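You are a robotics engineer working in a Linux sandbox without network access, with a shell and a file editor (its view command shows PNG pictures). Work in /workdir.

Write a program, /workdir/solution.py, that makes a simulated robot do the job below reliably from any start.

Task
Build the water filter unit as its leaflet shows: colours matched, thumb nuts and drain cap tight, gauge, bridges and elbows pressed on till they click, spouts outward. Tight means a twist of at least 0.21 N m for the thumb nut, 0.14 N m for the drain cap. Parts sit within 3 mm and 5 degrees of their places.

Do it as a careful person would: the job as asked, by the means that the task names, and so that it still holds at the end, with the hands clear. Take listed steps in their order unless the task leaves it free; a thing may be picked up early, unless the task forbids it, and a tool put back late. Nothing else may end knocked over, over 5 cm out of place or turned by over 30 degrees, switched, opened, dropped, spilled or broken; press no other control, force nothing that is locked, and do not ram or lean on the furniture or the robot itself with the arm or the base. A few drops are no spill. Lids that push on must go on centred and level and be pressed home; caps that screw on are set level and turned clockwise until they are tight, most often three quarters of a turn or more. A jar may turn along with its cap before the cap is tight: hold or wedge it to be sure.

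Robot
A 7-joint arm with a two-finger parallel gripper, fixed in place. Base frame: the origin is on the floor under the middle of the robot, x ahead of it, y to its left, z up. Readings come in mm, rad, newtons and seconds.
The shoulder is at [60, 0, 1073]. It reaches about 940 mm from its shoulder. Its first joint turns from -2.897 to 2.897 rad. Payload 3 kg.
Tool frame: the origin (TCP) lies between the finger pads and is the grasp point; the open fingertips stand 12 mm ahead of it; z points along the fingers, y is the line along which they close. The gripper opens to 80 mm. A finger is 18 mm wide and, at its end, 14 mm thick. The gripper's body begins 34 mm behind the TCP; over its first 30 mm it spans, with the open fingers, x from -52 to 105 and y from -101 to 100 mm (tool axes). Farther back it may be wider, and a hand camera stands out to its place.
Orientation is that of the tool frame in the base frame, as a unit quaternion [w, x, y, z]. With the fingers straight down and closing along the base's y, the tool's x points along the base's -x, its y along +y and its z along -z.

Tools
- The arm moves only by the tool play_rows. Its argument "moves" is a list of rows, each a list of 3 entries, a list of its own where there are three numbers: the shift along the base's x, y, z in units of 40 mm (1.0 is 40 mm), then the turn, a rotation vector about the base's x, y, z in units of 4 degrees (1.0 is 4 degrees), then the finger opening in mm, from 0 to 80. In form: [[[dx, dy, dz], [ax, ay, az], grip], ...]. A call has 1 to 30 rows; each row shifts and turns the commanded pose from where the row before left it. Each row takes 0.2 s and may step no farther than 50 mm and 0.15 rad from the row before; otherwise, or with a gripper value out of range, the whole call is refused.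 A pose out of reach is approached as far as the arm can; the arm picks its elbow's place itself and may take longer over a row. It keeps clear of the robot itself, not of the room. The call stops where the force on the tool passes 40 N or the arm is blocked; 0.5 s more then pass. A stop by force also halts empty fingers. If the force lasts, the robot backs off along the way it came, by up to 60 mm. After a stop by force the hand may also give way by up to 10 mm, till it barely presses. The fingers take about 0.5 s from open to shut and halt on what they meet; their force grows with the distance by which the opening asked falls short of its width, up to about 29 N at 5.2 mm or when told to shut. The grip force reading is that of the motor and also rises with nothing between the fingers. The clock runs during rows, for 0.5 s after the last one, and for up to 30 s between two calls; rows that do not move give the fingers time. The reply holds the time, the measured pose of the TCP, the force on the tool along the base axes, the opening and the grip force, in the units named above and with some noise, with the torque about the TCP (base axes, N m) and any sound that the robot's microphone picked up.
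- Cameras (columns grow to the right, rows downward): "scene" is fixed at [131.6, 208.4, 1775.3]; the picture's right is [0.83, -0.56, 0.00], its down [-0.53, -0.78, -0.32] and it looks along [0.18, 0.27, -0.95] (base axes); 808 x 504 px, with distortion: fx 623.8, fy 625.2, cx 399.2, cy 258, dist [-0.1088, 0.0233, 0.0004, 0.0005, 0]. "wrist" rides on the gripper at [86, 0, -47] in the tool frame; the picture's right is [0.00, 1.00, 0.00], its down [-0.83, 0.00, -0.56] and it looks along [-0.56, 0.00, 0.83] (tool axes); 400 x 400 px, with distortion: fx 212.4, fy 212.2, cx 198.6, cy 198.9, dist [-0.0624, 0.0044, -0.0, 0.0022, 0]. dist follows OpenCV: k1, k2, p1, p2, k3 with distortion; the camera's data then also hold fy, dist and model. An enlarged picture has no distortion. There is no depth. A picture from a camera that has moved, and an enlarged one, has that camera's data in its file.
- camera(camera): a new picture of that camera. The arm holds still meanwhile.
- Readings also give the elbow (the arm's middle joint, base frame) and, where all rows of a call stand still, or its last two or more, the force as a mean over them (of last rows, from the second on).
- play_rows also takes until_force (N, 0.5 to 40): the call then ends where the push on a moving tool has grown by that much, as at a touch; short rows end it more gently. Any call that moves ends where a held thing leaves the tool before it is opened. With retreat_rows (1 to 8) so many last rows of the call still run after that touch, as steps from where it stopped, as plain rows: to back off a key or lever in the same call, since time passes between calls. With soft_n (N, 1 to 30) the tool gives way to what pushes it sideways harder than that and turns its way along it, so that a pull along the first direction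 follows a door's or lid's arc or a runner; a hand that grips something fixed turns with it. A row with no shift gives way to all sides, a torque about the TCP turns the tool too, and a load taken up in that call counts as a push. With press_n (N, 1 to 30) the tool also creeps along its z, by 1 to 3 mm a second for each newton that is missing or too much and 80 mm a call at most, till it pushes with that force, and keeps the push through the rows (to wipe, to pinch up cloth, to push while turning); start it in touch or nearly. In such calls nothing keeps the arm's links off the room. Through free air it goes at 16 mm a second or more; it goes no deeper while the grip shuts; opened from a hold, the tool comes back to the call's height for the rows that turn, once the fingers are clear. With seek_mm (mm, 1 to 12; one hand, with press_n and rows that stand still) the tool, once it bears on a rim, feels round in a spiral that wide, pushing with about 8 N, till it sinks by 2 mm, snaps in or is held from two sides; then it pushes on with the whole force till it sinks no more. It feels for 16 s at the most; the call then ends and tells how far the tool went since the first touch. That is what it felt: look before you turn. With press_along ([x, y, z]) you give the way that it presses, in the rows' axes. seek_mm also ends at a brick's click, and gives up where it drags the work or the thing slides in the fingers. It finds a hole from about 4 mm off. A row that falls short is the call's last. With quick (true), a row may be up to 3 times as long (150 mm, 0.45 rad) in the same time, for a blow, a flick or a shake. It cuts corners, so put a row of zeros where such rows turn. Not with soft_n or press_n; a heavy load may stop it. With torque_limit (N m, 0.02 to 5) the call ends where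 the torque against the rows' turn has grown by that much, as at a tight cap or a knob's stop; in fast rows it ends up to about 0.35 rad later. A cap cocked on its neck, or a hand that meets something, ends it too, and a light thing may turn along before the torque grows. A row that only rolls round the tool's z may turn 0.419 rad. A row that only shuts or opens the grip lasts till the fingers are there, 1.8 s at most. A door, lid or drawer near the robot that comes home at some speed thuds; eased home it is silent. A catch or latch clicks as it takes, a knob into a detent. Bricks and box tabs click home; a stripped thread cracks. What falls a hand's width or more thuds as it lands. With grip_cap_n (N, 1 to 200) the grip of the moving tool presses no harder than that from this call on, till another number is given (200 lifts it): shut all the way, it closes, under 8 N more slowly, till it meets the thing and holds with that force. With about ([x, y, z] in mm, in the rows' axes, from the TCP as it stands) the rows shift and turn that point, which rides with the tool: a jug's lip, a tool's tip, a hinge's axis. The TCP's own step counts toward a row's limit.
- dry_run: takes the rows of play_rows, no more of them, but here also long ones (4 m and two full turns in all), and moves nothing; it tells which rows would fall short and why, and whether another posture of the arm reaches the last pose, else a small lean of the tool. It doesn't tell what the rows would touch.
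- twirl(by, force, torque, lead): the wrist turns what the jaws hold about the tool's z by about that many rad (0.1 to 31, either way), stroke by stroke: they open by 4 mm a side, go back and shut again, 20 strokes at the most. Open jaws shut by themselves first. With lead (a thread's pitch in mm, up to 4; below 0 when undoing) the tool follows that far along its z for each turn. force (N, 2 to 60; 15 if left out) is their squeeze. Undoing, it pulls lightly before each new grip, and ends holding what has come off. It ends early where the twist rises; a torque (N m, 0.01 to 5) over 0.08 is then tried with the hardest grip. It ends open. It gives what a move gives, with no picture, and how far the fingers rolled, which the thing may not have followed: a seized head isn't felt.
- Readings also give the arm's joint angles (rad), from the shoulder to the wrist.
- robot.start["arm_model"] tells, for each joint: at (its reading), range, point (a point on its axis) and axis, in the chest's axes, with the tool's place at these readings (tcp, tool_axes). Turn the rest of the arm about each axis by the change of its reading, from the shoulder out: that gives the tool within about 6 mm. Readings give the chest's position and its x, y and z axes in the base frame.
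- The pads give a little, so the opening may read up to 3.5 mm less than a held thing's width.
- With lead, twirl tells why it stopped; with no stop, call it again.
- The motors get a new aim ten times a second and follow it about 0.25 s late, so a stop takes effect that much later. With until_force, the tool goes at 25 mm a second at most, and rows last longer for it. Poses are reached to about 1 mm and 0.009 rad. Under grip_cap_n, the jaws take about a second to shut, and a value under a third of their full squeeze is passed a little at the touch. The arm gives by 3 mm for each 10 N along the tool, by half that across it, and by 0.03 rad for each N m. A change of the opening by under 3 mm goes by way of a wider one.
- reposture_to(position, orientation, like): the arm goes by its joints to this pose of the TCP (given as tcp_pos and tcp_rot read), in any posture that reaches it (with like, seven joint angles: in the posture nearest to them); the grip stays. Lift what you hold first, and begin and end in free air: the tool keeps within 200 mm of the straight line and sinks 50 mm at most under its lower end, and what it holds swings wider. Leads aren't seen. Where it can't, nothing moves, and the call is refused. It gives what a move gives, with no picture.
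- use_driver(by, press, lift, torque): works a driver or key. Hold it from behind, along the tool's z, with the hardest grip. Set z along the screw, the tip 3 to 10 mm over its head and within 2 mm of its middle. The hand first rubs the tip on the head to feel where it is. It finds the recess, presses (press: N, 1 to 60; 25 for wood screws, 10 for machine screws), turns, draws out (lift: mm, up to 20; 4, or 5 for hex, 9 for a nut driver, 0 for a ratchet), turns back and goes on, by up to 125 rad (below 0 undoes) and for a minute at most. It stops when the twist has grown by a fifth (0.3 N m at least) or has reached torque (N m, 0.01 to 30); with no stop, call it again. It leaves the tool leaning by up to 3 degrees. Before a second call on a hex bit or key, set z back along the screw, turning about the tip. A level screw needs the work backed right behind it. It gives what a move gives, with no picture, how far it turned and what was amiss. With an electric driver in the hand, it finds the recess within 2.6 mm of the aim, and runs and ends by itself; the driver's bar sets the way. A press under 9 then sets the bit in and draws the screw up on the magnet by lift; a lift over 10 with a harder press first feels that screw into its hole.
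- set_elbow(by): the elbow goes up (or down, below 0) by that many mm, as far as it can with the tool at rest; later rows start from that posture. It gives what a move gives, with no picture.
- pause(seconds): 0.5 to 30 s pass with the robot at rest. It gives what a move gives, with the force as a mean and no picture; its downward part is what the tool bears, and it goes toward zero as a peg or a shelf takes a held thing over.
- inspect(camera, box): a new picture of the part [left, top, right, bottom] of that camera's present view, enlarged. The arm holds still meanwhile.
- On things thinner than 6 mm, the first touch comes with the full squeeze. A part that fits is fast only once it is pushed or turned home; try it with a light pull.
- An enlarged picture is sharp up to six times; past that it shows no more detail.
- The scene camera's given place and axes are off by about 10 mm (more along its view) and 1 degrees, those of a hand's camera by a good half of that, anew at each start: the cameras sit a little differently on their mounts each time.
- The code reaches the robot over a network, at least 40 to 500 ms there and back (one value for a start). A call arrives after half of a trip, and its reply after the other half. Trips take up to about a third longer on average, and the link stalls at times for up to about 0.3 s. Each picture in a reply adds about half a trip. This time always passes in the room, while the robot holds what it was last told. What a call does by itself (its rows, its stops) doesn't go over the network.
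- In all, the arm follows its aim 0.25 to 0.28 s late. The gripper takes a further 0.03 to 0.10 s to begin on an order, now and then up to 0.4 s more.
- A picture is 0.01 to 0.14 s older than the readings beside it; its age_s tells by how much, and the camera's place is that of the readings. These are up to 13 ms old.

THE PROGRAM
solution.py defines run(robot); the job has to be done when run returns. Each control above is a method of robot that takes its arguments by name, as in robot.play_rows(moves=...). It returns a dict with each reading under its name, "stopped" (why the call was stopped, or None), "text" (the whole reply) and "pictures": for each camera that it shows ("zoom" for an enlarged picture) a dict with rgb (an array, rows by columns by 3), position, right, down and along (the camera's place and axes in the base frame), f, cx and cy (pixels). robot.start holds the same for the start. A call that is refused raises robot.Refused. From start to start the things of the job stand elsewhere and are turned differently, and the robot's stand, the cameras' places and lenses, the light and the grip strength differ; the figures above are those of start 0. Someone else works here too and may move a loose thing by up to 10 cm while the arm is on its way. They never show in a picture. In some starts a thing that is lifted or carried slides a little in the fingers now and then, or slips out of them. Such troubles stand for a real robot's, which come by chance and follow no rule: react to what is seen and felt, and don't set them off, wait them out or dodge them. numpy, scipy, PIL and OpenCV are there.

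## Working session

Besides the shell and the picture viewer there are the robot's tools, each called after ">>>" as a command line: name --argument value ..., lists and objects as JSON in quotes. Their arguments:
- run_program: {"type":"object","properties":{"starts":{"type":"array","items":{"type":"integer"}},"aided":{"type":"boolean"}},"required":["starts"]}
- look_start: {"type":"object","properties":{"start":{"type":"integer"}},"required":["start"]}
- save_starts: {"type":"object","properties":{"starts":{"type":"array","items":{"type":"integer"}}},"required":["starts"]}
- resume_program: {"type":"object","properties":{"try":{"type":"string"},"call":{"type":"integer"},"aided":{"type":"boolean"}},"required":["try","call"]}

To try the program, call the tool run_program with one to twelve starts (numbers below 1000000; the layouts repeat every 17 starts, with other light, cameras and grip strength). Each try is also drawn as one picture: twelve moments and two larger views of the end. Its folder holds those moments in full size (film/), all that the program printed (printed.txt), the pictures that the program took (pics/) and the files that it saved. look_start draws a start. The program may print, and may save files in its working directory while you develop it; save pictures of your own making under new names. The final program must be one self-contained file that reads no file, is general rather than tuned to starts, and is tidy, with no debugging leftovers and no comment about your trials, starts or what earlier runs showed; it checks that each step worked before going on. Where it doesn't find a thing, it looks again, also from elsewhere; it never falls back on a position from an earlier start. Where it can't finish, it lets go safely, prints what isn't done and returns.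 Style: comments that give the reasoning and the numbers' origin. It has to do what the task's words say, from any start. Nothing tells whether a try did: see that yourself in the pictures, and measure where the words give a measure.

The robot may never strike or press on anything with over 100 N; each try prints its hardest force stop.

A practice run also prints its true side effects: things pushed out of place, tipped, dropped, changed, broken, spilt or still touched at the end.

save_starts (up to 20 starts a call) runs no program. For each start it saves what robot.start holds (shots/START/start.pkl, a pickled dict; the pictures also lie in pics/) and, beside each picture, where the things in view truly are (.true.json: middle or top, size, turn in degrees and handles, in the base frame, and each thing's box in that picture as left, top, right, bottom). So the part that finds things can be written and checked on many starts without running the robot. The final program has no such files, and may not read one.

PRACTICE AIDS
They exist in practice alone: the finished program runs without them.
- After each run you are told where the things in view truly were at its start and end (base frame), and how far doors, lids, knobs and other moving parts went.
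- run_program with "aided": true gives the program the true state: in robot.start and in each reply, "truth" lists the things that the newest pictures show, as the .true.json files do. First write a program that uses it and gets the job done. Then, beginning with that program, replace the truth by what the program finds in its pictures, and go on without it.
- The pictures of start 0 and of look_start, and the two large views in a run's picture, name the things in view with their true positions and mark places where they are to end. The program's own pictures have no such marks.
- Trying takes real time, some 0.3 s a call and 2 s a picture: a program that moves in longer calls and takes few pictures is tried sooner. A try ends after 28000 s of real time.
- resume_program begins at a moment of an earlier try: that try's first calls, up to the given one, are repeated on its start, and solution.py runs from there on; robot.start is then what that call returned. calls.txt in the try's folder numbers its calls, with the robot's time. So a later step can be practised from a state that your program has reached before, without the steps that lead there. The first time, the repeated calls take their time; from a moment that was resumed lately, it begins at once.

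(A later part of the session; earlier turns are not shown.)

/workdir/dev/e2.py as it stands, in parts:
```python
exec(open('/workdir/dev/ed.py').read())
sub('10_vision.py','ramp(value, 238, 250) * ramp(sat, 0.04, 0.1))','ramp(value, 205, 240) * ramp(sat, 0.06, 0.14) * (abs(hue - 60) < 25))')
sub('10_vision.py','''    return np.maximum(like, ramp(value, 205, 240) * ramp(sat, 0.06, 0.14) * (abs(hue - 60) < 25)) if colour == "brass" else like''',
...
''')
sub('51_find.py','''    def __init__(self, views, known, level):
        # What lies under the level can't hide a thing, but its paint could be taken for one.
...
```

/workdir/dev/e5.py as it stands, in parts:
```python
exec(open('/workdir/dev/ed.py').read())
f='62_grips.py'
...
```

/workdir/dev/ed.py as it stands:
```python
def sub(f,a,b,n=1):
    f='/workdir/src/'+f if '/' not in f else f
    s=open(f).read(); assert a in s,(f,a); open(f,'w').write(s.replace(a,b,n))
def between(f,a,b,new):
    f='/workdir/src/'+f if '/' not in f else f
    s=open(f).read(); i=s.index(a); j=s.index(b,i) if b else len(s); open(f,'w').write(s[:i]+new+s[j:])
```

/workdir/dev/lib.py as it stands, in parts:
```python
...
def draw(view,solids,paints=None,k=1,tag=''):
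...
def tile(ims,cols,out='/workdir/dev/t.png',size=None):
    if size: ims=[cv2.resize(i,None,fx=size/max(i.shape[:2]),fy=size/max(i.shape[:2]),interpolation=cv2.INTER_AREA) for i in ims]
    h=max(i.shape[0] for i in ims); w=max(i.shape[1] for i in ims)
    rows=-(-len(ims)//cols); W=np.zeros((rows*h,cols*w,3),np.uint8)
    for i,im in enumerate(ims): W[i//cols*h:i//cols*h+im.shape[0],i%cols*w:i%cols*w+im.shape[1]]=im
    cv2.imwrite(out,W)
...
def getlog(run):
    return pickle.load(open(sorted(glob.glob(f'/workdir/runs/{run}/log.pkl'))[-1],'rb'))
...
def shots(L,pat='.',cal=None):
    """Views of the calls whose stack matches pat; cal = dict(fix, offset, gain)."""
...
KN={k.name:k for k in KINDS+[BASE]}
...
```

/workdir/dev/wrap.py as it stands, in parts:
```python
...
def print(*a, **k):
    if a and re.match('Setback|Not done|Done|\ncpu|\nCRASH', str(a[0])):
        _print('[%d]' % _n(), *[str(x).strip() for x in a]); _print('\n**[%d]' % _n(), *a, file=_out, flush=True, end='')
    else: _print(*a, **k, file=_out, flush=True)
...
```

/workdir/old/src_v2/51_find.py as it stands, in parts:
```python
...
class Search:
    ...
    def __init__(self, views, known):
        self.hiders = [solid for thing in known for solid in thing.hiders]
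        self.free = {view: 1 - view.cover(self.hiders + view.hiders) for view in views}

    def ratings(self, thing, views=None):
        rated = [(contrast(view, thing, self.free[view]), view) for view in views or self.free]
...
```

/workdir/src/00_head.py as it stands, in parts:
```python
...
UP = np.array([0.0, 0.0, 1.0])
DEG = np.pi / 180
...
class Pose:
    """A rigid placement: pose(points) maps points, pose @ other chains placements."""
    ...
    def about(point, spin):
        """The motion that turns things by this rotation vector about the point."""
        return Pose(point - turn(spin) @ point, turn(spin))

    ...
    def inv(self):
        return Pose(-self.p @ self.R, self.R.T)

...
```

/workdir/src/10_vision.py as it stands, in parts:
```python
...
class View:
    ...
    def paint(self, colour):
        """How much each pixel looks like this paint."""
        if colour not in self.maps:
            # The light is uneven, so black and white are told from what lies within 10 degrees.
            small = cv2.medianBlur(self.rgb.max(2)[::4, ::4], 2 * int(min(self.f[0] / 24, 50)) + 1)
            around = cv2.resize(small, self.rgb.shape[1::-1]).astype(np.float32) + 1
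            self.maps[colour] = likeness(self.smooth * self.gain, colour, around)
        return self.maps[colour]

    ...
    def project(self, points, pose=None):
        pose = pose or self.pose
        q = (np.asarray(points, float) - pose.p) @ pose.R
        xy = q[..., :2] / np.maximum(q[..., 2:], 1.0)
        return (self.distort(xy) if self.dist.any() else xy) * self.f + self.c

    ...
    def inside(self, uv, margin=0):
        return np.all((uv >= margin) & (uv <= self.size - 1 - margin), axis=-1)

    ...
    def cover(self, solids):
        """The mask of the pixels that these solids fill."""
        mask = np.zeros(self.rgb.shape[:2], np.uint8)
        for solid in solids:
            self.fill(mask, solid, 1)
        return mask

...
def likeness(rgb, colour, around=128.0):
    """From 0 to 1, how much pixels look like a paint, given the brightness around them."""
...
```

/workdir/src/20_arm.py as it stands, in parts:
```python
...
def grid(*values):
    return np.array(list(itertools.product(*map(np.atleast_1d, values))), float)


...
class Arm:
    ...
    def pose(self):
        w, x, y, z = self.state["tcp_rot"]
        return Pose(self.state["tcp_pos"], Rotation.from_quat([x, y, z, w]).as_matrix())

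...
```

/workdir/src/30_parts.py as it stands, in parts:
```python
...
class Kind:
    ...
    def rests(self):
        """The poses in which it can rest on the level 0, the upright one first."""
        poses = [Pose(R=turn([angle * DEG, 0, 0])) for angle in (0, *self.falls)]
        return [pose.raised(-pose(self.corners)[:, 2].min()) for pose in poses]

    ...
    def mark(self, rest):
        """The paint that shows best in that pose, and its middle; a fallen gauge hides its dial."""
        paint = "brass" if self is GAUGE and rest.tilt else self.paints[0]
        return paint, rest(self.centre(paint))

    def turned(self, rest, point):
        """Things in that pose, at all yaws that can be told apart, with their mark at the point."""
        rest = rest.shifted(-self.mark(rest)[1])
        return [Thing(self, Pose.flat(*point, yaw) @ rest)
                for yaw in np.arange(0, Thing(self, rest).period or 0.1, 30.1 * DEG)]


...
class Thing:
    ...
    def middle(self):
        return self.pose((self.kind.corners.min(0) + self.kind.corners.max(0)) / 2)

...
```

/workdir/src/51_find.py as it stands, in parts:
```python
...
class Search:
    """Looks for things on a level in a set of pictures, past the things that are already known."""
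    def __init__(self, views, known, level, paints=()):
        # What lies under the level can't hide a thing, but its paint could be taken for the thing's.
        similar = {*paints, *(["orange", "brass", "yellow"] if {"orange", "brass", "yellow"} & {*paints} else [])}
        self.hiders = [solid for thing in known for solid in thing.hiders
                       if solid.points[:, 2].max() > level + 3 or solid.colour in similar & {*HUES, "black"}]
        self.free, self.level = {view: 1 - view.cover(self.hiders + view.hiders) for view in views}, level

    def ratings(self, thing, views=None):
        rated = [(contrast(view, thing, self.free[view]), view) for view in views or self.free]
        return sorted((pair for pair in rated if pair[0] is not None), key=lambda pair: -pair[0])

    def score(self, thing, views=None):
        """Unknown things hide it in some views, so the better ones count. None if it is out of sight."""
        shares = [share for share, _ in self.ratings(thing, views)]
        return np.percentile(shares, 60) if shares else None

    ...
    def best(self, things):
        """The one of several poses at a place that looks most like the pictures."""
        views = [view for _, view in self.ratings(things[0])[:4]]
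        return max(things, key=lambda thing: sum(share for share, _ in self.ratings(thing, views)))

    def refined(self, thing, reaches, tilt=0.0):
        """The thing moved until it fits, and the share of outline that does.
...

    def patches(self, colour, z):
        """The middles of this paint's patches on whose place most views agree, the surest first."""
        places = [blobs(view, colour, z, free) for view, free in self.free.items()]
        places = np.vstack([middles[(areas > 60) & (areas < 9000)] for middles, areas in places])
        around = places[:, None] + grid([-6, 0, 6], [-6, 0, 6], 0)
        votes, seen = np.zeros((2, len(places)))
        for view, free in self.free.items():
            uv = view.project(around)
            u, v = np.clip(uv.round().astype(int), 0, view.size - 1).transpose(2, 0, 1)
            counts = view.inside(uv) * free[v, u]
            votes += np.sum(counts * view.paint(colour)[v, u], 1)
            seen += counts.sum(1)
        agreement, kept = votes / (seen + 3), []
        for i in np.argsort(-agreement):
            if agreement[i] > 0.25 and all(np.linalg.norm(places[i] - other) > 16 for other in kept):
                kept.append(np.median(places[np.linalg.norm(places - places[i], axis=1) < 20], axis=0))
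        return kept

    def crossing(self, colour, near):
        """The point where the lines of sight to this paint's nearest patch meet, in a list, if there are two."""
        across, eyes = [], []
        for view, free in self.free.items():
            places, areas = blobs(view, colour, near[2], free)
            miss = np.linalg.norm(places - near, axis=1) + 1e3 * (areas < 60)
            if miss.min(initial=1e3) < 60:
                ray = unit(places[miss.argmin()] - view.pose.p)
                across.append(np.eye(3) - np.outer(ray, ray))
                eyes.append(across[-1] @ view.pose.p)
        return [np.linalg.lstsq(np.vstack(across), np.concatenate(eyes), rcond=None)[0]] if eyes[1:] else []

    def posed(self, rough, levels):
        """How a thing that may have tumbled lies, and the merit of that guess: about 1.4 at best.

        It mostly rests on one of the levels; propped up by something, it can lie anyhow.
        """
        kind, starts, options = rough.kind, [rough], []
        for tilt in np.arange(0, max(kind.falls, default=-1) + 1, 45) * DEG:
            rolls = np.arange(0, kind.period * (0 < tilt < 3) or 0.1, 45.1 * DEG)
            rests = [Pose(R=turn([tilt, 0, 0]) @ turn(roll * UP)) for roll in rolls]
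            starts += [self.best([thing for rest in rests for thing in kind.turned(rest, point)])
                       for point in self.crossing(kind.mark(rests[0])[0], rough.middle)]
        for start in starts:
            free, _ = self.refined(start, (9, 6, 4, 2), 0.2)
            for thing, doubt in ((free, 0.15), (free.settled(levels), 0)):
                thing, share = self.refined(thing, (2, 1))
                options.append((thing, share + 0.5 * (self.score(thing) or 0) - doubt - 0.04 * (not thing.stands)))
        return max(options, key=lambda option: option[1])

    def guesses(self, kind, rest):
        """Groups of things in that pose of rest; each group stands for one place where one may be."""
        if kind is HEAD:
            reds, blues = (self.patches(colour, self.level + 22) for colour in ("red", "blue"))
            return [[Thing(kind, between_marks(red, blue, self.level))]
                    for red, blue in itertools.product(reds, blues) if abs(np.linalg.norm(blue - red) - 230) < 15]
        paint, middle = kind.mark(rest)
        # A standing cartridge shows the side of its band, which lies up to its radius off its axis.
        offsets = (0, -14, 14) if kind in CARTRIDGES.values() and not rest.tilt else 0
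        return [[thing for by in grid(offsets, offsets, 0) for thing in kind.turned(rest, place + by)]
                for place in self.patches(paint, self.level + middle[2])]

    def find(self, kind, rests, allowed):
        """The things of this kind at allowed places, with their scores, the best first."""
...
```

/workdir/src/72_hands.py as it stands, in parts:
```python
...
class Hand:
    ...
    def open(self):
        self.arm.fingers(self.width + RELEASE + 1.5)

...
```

View /workdir/dev/t.png

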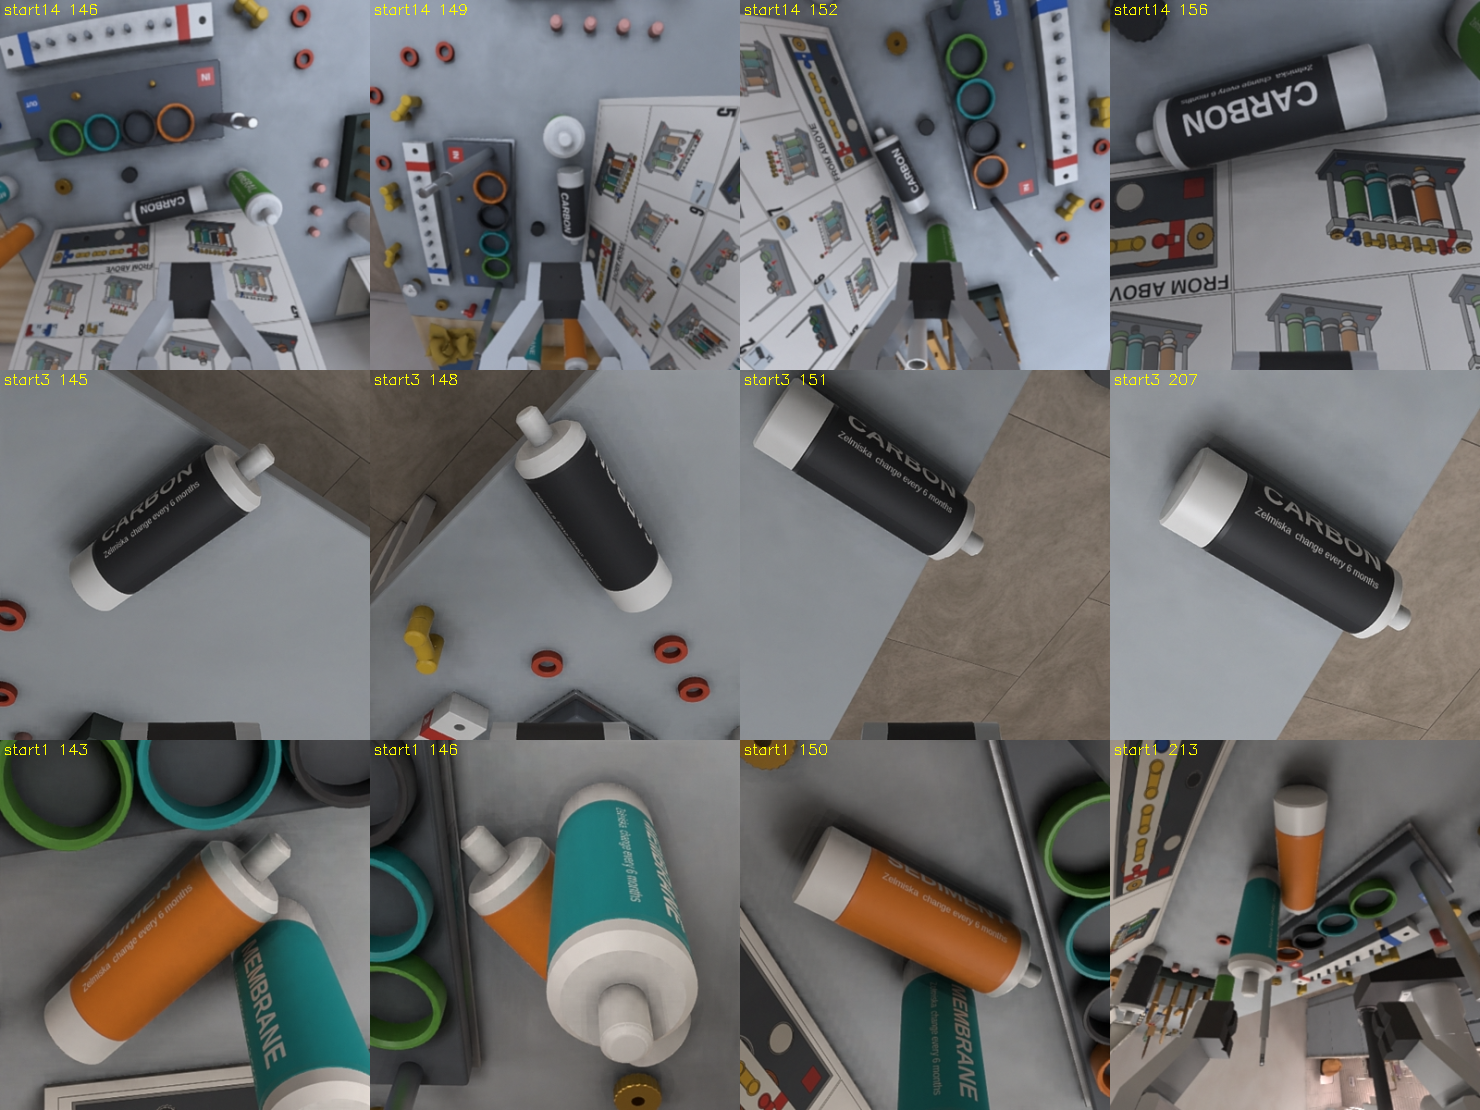

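```bash
cd /workdir; grep -h -A7 'left the' runs/024_start6/dev.txt | cut -c1-200; python3 - <<'EOF'
exec(open('/workdir/dev/lib.py').read())
import os
for run in sorted(os.listdir('runs')):
    if run<'023' or run>'030' or not os.path.exists(f'runs/{run}/log.pkl'): continue
    L=getlog(run); C=L['calls']; takes=sum('take' in c[3][:4] and 'rise' in c[3] for c in C); out=[]
    for i,c in enumerate(C):
        if 'left the tool' in (c[2].get('stopped') or ''):
            j=max(j for j in range(i) if 'take' in C[j][3] and 'tcp_pos' in C[j][2])
            p0=np.array(C[j][2]['tcp_pos']); p=np.array(c[2]['tcp_pos'])
            out.append('#%d w%.0f dz%.0f dxy%.0f dt%.1f %s'%(i,C[j][2]['width'],p[2]-p0[2]+10,np.linalg.norm((p-p0)[:2]),c[2]['time_s']-C[j][2]['time_s'],'thud'*('thud' in c[2]['text'])))
    print(run,'takes',takes,*out,sep=' | ')
EOF
```

```text
#116 teal cartridge(198,119)>(-135,-210) c0.3 L0 s0.0 pin(0.1,-0.1)0.82 hold(1.1,-0.4)0.81 !![133 play_r] stopped in row 7: the held thing left the tool; the commanded pose is now the measured one
**[133] Setback: stopped on the way base(0.0,0.2)0.93
#148 teal cartridge(196,118)>(-135,-210) c0.3 L0 s0.0 pin(0.3,0.3)0.75 hold(0.5,-0.3)0.72 hold(0.2,-0.1)0.75
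#173 blue elbow(188,47)>(240,180) c1.7 L20 s0.8 pin(0.5,0.8,-4.1)0.81 hold(-2.5,1.1,-0.7)0.70 hold(-1.3,0.2,3.6)0.80
#200 gauge(105,-211) c0.0 L10 s0.0 pin(5.5,5.0)0.18
**[211] Setback: the gauge isn't where it was base(-0.2,-0.2)0.93
#226 gauge(159,-185) c0.0 L0 s0.0 pin(2.3,0.6)0.53 hold(1.2,-1.1)0.80 hold(3.1,-2.1,0.3)0.85 aim(-0.1,0.3)0.87 SEEK end(0.5,1.9,0.7)
#258 drain cap(245,-126) c0.7 L0 s0.0 pin(-0.0,1.5)0.91 hold(0.8,-0.5,-0.3)0.77 hold(0.3,-0.3,0.6)0.83 aim(1.3,0.5)0.80 T(-1,14,20,20)True end(1.0,-1.4,-2.5) base(-0.1,-0.3)0.93
--
#452 green cartridge(-264,117) c0.3 L0 s0.0 pin(1.1,-0.5)0.87 hold(0.4,-0.6,-0.5)0.85 !![470 play_r] heard: thud stopped in row 14: the held thing left the tool; the commanded pose is now the measured
**[470] Setback: stopped on the way base(0.0,0.0)0.93
#650 orange cartridge(44,142) c0.4 L0 s0.0
**[655] Setback: the seal ring has been moved base(-0.2,-0.0)0.93
#846 orange cartridge(44,142) c0.4 L0 s0.0 pin(-0.1,-0.4)0.80 hold(0.4,-0.6)0.79 hold(0.8,-0.9)0.87 aim(0.6,-0.4)0.87 end(0.3,0.3,-0.1) ver(-0.1,0.6,0.4)0.86
**[1039] Setback: no way to go on base(0.2,0.0)0.93
**[1206] Setback: no way to go on base(-0.1,-0.1)0.93
**[1373] Setback: no way to go on
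023_start1 | takes | 0
023_start13 | takes | 0
023_start14 | takes | 0
023_start3 | takes | 0
024_start0 | takes | 0
024_start2 | takes | 0 | #188 w28 dz170 dxy8 dt2.1 
024_start4 | takes | 0
024_start5 | takes | 0
024_start6 | takes | 0 | #133 w44 dz176 dxy37 dt2.2  | #470 w44 dz206 dxy189 dt3.6 thud
024_start7 | takes | 0 | #178 w16 dz9 dxy410 dt53.3 
024_start8 | takes | 0
024_start9 | takes | 0
025_start9 | takes | 0
026_start2 | takes | 0
026_start6 | takes | 0 | #221 w31 dz250 dxy422 dt10.7 
026_start7 | takes | 0
026_start8 | takes | 0
027_start8 | takes | 0
028_start5 | takes | 0
028_start8 | takes | 0
029_start10 | takes | 0 | #244 w44 dz152 dxy0 dt2.2  | #395 w36 dz147 dxy3 dt2.2  | #775 w25 dz230 dxy301 dt5.0 thud
029_start11 | takes | 0 | #179 w13 dz206 dxy1 dt2.5  | #732 w48 dz170 dxy1 dt2.7 thud | #1026 w48 dz180 dxy15 dt8.2 
029_start12 | takes | 0
029_start16 | takes | 0
029_start19 | takes | 0
029_start22 | takes | 0 | #178 w44 dz153 dxy0 dt2.3  | #367 w26 dz172 dxy83 dt4.6 thud
029_start24 | takes | 0 | #713 w25 dz205 dxy257 dt5.5 thud | #1406 w42 dz21 dxy1 dt2.0 
029_start26 | takes | 0 | #898 w42 dz191 dxy2 dt2.3 
029_start6 | takes | 0 | #594 w25 dz170 dxy1 dt2.7 
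```

```bash
cd /workdir; cat dev/fd.py; cat > dev/ts.py <<'EOF'
# offline: replays the wide views of a take_stock and lists what find gives. ts.py run call kind
exec(open('/workdir/dev/lib.py').read())
run,n,name=sys.argv[1],int(sys.argv[2]),sys.argv[3]; L=getlog(run); cal=L['survey']; kind=KN[name]
V=[v for v in shots({'calls':L['calls'][:n+1]},'wide',cal)][-int(sys.argv[4]):]; print([v.i for v in V])
m=[m for m in L['marks'] if m['call']<=n][-1]
known=[Thing(KN[t[0]],Pose(t[1],t[2])) for t in [m['base']]+m['loose']+m['fitted']]; B=known[0].pose; Bi=B.inv()
known=[t for t in known if t.kind is not kind]
S=Search(V,known,B.p[2],kind.paints)
for rest in kind.rests:
    print('rest',rest.tilt,[(Bi(t.middle).round(),round(S.score(t) or 0,2)) for g in S.guesses(kind,rest) for t in [S.best(g)]])
F=S.find(kind,kind.rests,lambda p:True)
print([(round(s,2),Bi(t.middle).round(),round(t.pose.tilt/DEG)) for s,t in F])
tile([draw(v,F[0][1].solids,kind.paints) for v in V[:4]]+[np.dstack([(v.paint(kind.paints[0])*(.3+.7*S.free[v])*255).astype(np.uint8)]*3) for v in V[:4]],min(4,len(V)))
EOF
python3 dev/ts.py 030_start14 152 'black cartridge' 3
```

```text
exec(open('/workdir/dev/lib.py').read())
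import time
for s in map(int,sys.argv[1:]):
    run=runof(s); L=getlog(run); cal=L['survey']; B=Pose(*cal['base'])
    V=shots(L,'survey',cal); t=time.time()
    T={}
    for c in L['calls']:
        for x in c[2].get('truth') or []: T[(x['name'],tuple(np.round(np.array(x['centre'])/5)))]=x
    T=list(T.values())
    known=[Thing(BASE,B)]; out=[]
    for kind in KINDS:
        F=Search(V,known,B.p[2]).find(kind,kind.rests[:1],lambda p:np.linalg.norm(p-B.p)<560)
        o=[]
        for n,(sc,th) in enumerate(F[:kind.count+1]):
            c=th.middle
            x=min(T,key=lambda x:np.linalg.norm(np.array(x['centre'][:2])-c[:2])); e=np.linalg.norm(np.array(x['centre'][:2])-c[:2])
            ok=e<9 and x['name'].split()[-1] in (kind.name.split()[-1],'pipe')
            dy=wrap(th.pose.yaw-x['yaw']*DEG-np.pi*(kind.name=='red elbow'),kind.period)/DEG if kind.period else 0
            if n<kind.count and (not ok or sc<.68 or e>3.5 or abs(dy)>5) or n==kind.count and sc>.55:
                o.append(('|' if n==kind.count else '')+'%.2f'%sc+('(%.1f,%d°)'%(e,dy) if ok else '[%d,%d]'%tuple(B.inv()(th.pose.p)[:2])))
        if o or len(F)<kind.count: out.append(kind.name+' '+' '.join(o)+' FEW'*(len(F)<kind.count))
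        known+=[th for sc,th in F[:kind.count] if sc>SURE]
    print(s,'%.0fs'%(time.time()-t),*out,sep='; ',flush=True)
[146, 149, 152]
rest 0.0 [(array([ 73., 208.,  74.]), np.float64(0.23)), (array([-151.,  451.,   74.]), np.float64(0.09)), (array([-57., 518.,  74.]), 0), (array([-484.,  271.,   74.]), 0), (array([-57., 174.,  74.]), np.float64(0.37)), (array([-33., 178.,  74.]), np.float64(0.3)), (array([ 29., 411.,  74.]), np.float64(0.05)), (array([-362.,  619.,   74.]), np.float64(0.06)), (array([ 13., 201.,  74.]), np.float64(0.29)), (array([-351.,  295.,   74.]), np.float64(0.07)), (array([-265.,  497.,   74.]), np.float64(0.18)), (array([-296.,  437.,   74.]), np.float64(0.13)), (array([ 11., 428.,  74.]), np.float64(0.05)), (array([-106.,  207.,   74.]), np.float64(0.2)), (array([-281.,  411.,   74.]), np.float64(0.1)), (array([-121.,  417.,   74.]), np.float64(0.07)), (array([180., 417.,  74.]), np.float64(0.07)), (array([-321.,  111.,   74.]), np.float64(0.04)), (array([-331.,  205.,   74.]), np.float64(0.06)), (array([-408.,  413.,   74.]), np.float64(0.03)), (array([ 83., 213.,  74.]), np.float64(0.22)), (array([-323.,   70.,   74.]), np.float64(0.22)), (array([-333.,  659.,   74.]), 0), (array([-396.,  427.,   74.]), np.float64(0.03)), (array([262., 491.,  74.]), np.float64(0.24)), (array([-140.,  435.,   74.]), np.float64(0.1)), (array([ 31., 223.,  74.]), np.float64(0.14)), (array([207., 442.,  74.]), np.float64(0.14)), (array([-65., 265.,  74.]), np.float64(0.06)), (array([-143.,  139.,   74.]), np.float64(0.19)), (array([-11., 104.,  74.]), np.float64(0.1))]
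rest 1.5707963267948966 [(array([ 91., 217.,  22.]), np.float64(0.48)), (array([ 28., 216.,  22.]), np.float64(0.32)), (array([-367.,   63.,   22.]), np.float64(0.37)), (array([-124.,  215.,   22.]), np.float64(0.23)), (array([-455.,  529.,   22.]), np.float64(0.17)), (array([ 8., 93., 22.]), np.float64(0.14)), (array([-363.,  104.,   22.]), np.float64(0.39)), (array([-187.,  519.,   22.]), np.float64(0.18)), (array([-40., 171.,  22.]), np.float64(0.29)), (array([-149.,  142.,   22.]), np.float64(0.12)), (array([-579.,  302.,   22.]), np.float64(0.09)), (array([-50., 615.,  22.]), np.float64(0.2)), (array([-191., -103.,   22.]), np.float64(0.11)), (array([ -41., -160.,   22.]), np.float64(0.09)), (array([ 75., 489.,  22.]), np.float64(0.15)), (array([ 53., 509.,  22.]), np.float64(0.12)), (array([-303.,  473.,   22.]), np.float64(0.25)), (array([-410.,  357.,   22.]), np.float64(0.1)), (array([-298.,  589.,   22.]), np.float64(0.26)), (array([-438.,  739.,   22.]), np.float64(0.11)), (array([-367.,  488.,   22.]), np.float64(0.47)), (array([-385.,  252.,   22.]), np.float64(0.06)), (array([ 40., 456.,  22.]), np.float64(0.1)), (array([-400.,  763.,   22.]), np.float64(0.2)), (array([350., 558.,  22.]), np.float64(0.2)), (array([-170.,  474.,   22.]), np.float64(0.07)), (array([-104.,  447.,   22.]), np.float64(0.08)), (array([-489.,  486.,   22.]), 0), (array([ 173., -154.,   22.]), np.float64(0.03)), (array([272., 489.,  22.]), np.float64(0.05)), (array([-121.,  237.,   22.]), np.float64(0.12)), (array([-431.,   61.,   22.]), 0), (array([-52., 394.,  22.]), np.float64(0.04)), (array([218., 484.,  22.]), np.float64(0.11)), (array([-314.,  210.,   22.]), np.float64(0.06)), (array([-312.,  162.,   22.]), np.float64(0.06)), (array([-224.,  407.,   22.]), np.float64(0.06))]
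[(np.float64(0.57), array([110., 218.,  22.]), 90), (np.float64(0.49), array([-380.,  492.,   22.]), 90), (np.float64(0.45), array([-66., 175.,  74.]), 0), (np.float64(0.4), array([ 39., 219.,  22.]), 90), (np.float64(0.33), array([ 16., 211.,  74.]), 0), (np.float64(0.3), array([-17., 184.,  74.]), 0), (np.float64(0.23), array([-368.,   96.,   22.]), 90)]
```

View /workdir/dev/t.png

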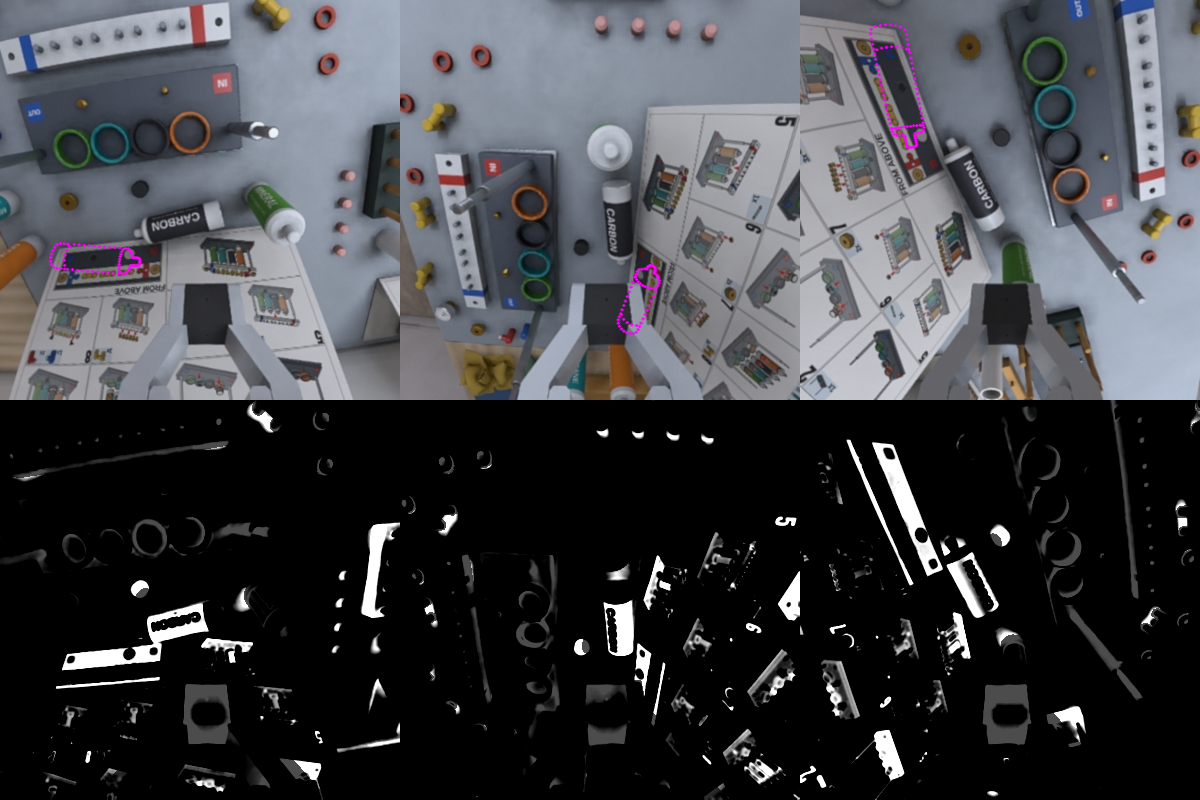

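```bash
cd /workdir; export OMP_NUM_THREADS=1; (python3 dev/fd.py 0 1 2 3 4 5 6 7 8 > dev/fd_old_a.txt 2>&1 &); python3 dev/fd.py 9 10 11 12 13 14 15 16 > dev/fd_old_b.txt 2>&1; sleep 20; cat dev/fd_old_?.txt; cp -r src old/src_v5; cat > dev/e6.py <<'EOF'
exec(open('/workdir/dev/ed.py').read())
f='51_find.py'
between(f,"    def patches(self","    def crossing",'''    def patches(self, colour, z, size):
        """The places at the level z where the views agree best on a patch of this paint and size."""
        cells = np.arange(-560, 561, 5)
        places = grid(cells, cells, z) + self.centre * [1, 1, 0]
        votes, seen = np.zeros((2, len(places)))
        for view, free in self.free.items():
            uv = view.project(places)
            shown = np.flatnonzero(view.inside(uv))
            u, v = uv[shown].round().astype(int).T
            votes[shown] += free[v, u] * view.paint(colour)[v, u]
            seen[shown] += free[v, u]
        votes, seen = (ndimage.gaussian_filter(a.reshape(len(cells), -1), size / 3 / 5) for a in (votes, seen))
        agreement = votes / (seen + 0.5)
        return places[((agreement == ndimage.maximum_filter(agreement, 5)) & (agreement > 0.15)).ravel()]

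''')
sub(f,"self.patches(colour, self.level + 22)","self.patches(colour, self.level + 22, 25)")
sub(f,"self.patches(paint, self.level + middle[2])","self.patches(paint, self.level + middle[2], max(kind.width, 24))")
sub(f,"        self.free, self.level = {view: 1 - view.cover(self.hiders + view.hiders) for view in views}, level\n",
"        self.free = {view: 1 - view.cover(self.hiders + view.hiders) for view in views}\n        self.centre, self.level = known[0].pose.p, level\n")
sub(f,"""            starts += [self.best([thing for rest in rests for thing in kind.turned(rest, point)])
                       for point in self.crossing(kind.mark(rests[0])[0], rough.middle)]
""","""            for point in self.crossing(kind.mark(rests[0])[0], rough.middle):
                start = self.best([thing for rest in rests for thing in kind.turned(rest, point)])
                # The paint of a round thing looks the same end for end; only the outline tells.
                ends = (0, np.pi) if start.period and not kind.period else (0,)
                starts += [Thing(kind, Pose.about(point, by * UP) @ start.pose) for by in ends]
""")
sub('10_vision.py',"""            self.maps[colour] = likeness(""","""            # A large black thing would pass for its own surroundings.
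            around = np.maximum(around, 0.7 * self.grey * (colour == "black"))
            self.maps[colour] = likeness(""")
EOF
python3 dev/e6.py;  python3 dev/ts.py 030_start14 152 'black cartridge' 3 | tail -1
```

```text
0; 54s; bridge 0.86[-74,144]; red elbow 0.91[103,-203]; blue elbow 0.89[171,-210]
1; 42s; bridge 0.89[-2,-164]; red elbow 0.91[93,-173]; blue elbow 0.85[196,-105]
2; 43s; red elbow 0.94[191,-187]; blue elbow 0.86[4,-179]
3; 43s; bridge 0.91[125,-204]; red elbow 0.92[4,-215]; blue elbow 0.91[200,-19]
4; 54s; bridge 0.86[-183,-182]; red elbow 0.93[220,-127]; blue elbow 0.82[163,143]
5; 65s; bridge 0.93[49,-203]; red elbow 0.97[220,-36]; blue elbow 0.91[149,-224]
6; 72s; bridge 0.79[-42,-172]; red elbow 0.93[200,-74]; blue elbow 0.89[187,46]
7; 63s; bridge 0.76[-236,-161]; red elbow 0.90[202,12]; blue elbow 0.84[201,76]
8; 43s; blue elbow 0.85[117,-196]
9; 58s; bridge 0.93[254,-150]; red elbow 0.92[-39,-225]; blue elbow 0.88[254,-87]
10; 53s; red elbow 0.89(4.0,2°); blue elbow 0.85[187,-188]
11; 50s; bridge 0.80[-72,-181]; red elbow 0.93[193,-222]; blue elbow 0.87[225,-29]
12; 51s; bridge 0.92[181,-133]; red elbow 0.88[183,-230]; blue elbow 0.86[28,120]
13; 71s; red elbow 0.91[191,-175]; blue elbow 0.88[265,-109]
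14; 66s; black cartridge 0.68(0.7,0°); blue elbow 0.85[228,-16]
15; 71s; bridge 0.92[282,-207]; red elbow 0.92[218,-212]; blue elbow 0.88[244,93]
16; 46s; bridge 0.89[91,-196]; red elbow 0.91[144,-188]; blue elbow 0.85[278,5]
[(np.float64(0.59), array([-374.,  138.,   22.]), 90), (np.float64(0.55), array([103., 220.,  22.]), 90), (np.float64(0.49), array([-67., 175.,  74.]), 0), (np.float64(0.39), array([-374.,   74.,   22.]), 90), (np.float64(0.36), array([ 17., 210.,  74.]), 0), (np.float64(0.36), array([-111.,  208.,   74.]), 0), (np.float64(0.32), array([  6., 200.,  22.]), 90), (0, array([-374.,   70.,   74.]), 0)]
```

```bash
cd /workdir; export OMP_NUM_THREADS=1; (python3 dev/fd.py 0 1 2 3 4 5 6 7 8 > dev/a.txt 2>&1 &); python3 dev/fd.py 9 10 11 12 13 14 15 16 > dev/b.txt 2>&1; sleep 30; cat dev/a.txt dev/b.txt
```

```text
0; 33s; bridge 0.86[-74,145]; red elbow 0.91[103,-203]; blue elbow 0.89[171,-210]
1; 31s; bridge 0.89[-2,-164]; red elbow 0.92[93,-173]; blue elbow 0.86[196,-105]
2; 34s; red elbow 0.94[191,-186]; blue elbow 0.87[4,-179]
3; 37s; bridge 0.92[125,-204]; red elbow 0.92[3,-215]; blue elbow 0.90[200,-19]
4; 47s; bridge 0.86[-183,-182]; red elbow 0.93[220,-127]; blue elbow 0.82[163,143]
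5; 46s; bridge 0.92[49,-204]; red elbow 0.97[220,-36]; blue elbow 0.91[149,-224]
6; 49s; bridge 0.79[-42,-172]; seal ring 0.68(2.1,0°); red elbow 0.92[200,-75]; blue elbow 0.88[187,45]
7; 49s; bridge 0.78[-236,-162]; red elbow 0.85[201,12]; blue elbow 0.83[201,76]
8; 47s; blue elbow 0.85[116,-196]
9; 35s; bridge 0.92[254,-150]; red elbow 0.88[-40,-224]; blue elbow 0.89[254,-86]
10; 37s; red elbow 0.89(4.5,3°); blue elbow 0.84[187,-188]
11; 36s; bridge 0.82[-73,-180]; red elbow 0.93[192,-222]; blue elbow 0.91[225,-29]
12; 48s; bridge 0.92[180,-133]; red elbow 0.90[181,-231]; blue elbow 0.86[28,121]
13; 52s; red elbow 0.93[191,-175]; blue elbow 0.90[266,-109]
14; 53s; black cartridge 0.68(0.7,0°); seal ring |0.60[255,-56]; blue elbow 0.82[228,-17]
15; 46s; bridge 0.92[283,-208]; red elbow 0.91[218,-212]; blue elbow 0.88[245,94]
16; 50s; bridge 0.91[91,-196]; red elbow 0.92[145,-188]; blue elbow 0.85[278,5]
```

```bash
cd /workdir; export OMP_NUM_THREADS=1; cat >> dev/ts.py <<'EOF'
T=[t for c in L['calls'][n-8:n+1] for t in c[2].get('truth') or [] if 'carbon' in t['name']][-1]; c=np.array(T['centre']); print('true',Bi(c),T['yaw'],T['tilt'])
print([(Bi(t.middle).round(),round(S.score(t) or 0,2)) for g in S.guesses(kind,kind.rests[1]) for t in [S.best(g)] if np.linalg.norm(t.middle-c)<60])
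th=S.best(kind.turned(kind.rests[1],c)); print([round(r[0],2) for r in S.ratings(th)]); th,sh=S.refined(th,(9,6,4,2)); print(sh,[round(r[0],2) for r in S.ratings(th)],Bi(th.middle))
tile([draw(v,th.solids,kind.paints) for v in V[:4]]+[np.dstack([(v.paint(kind.paints[0])*(.3+.7*S.free[v])*255).astype(np.uint8)]*3) for v in V[:4]],min(4,len(V)))
EOF
python3 dev/ts.py 030_start14 152 'black cartridge' 3 | tail -4
```

```text
true [-43.39 165.33  22.8 ] 52.0 90
[(array([-19., 182.,  22.]), np.float64(0.24))]
[np.float64(0.41), np.float64(0.34), np.float64(0.29)]
0.8588709677419355 [np.float64(0.58), np.float64(0.48), np.float64(0.45)] [-43.52 165.04  22.8 ]
```

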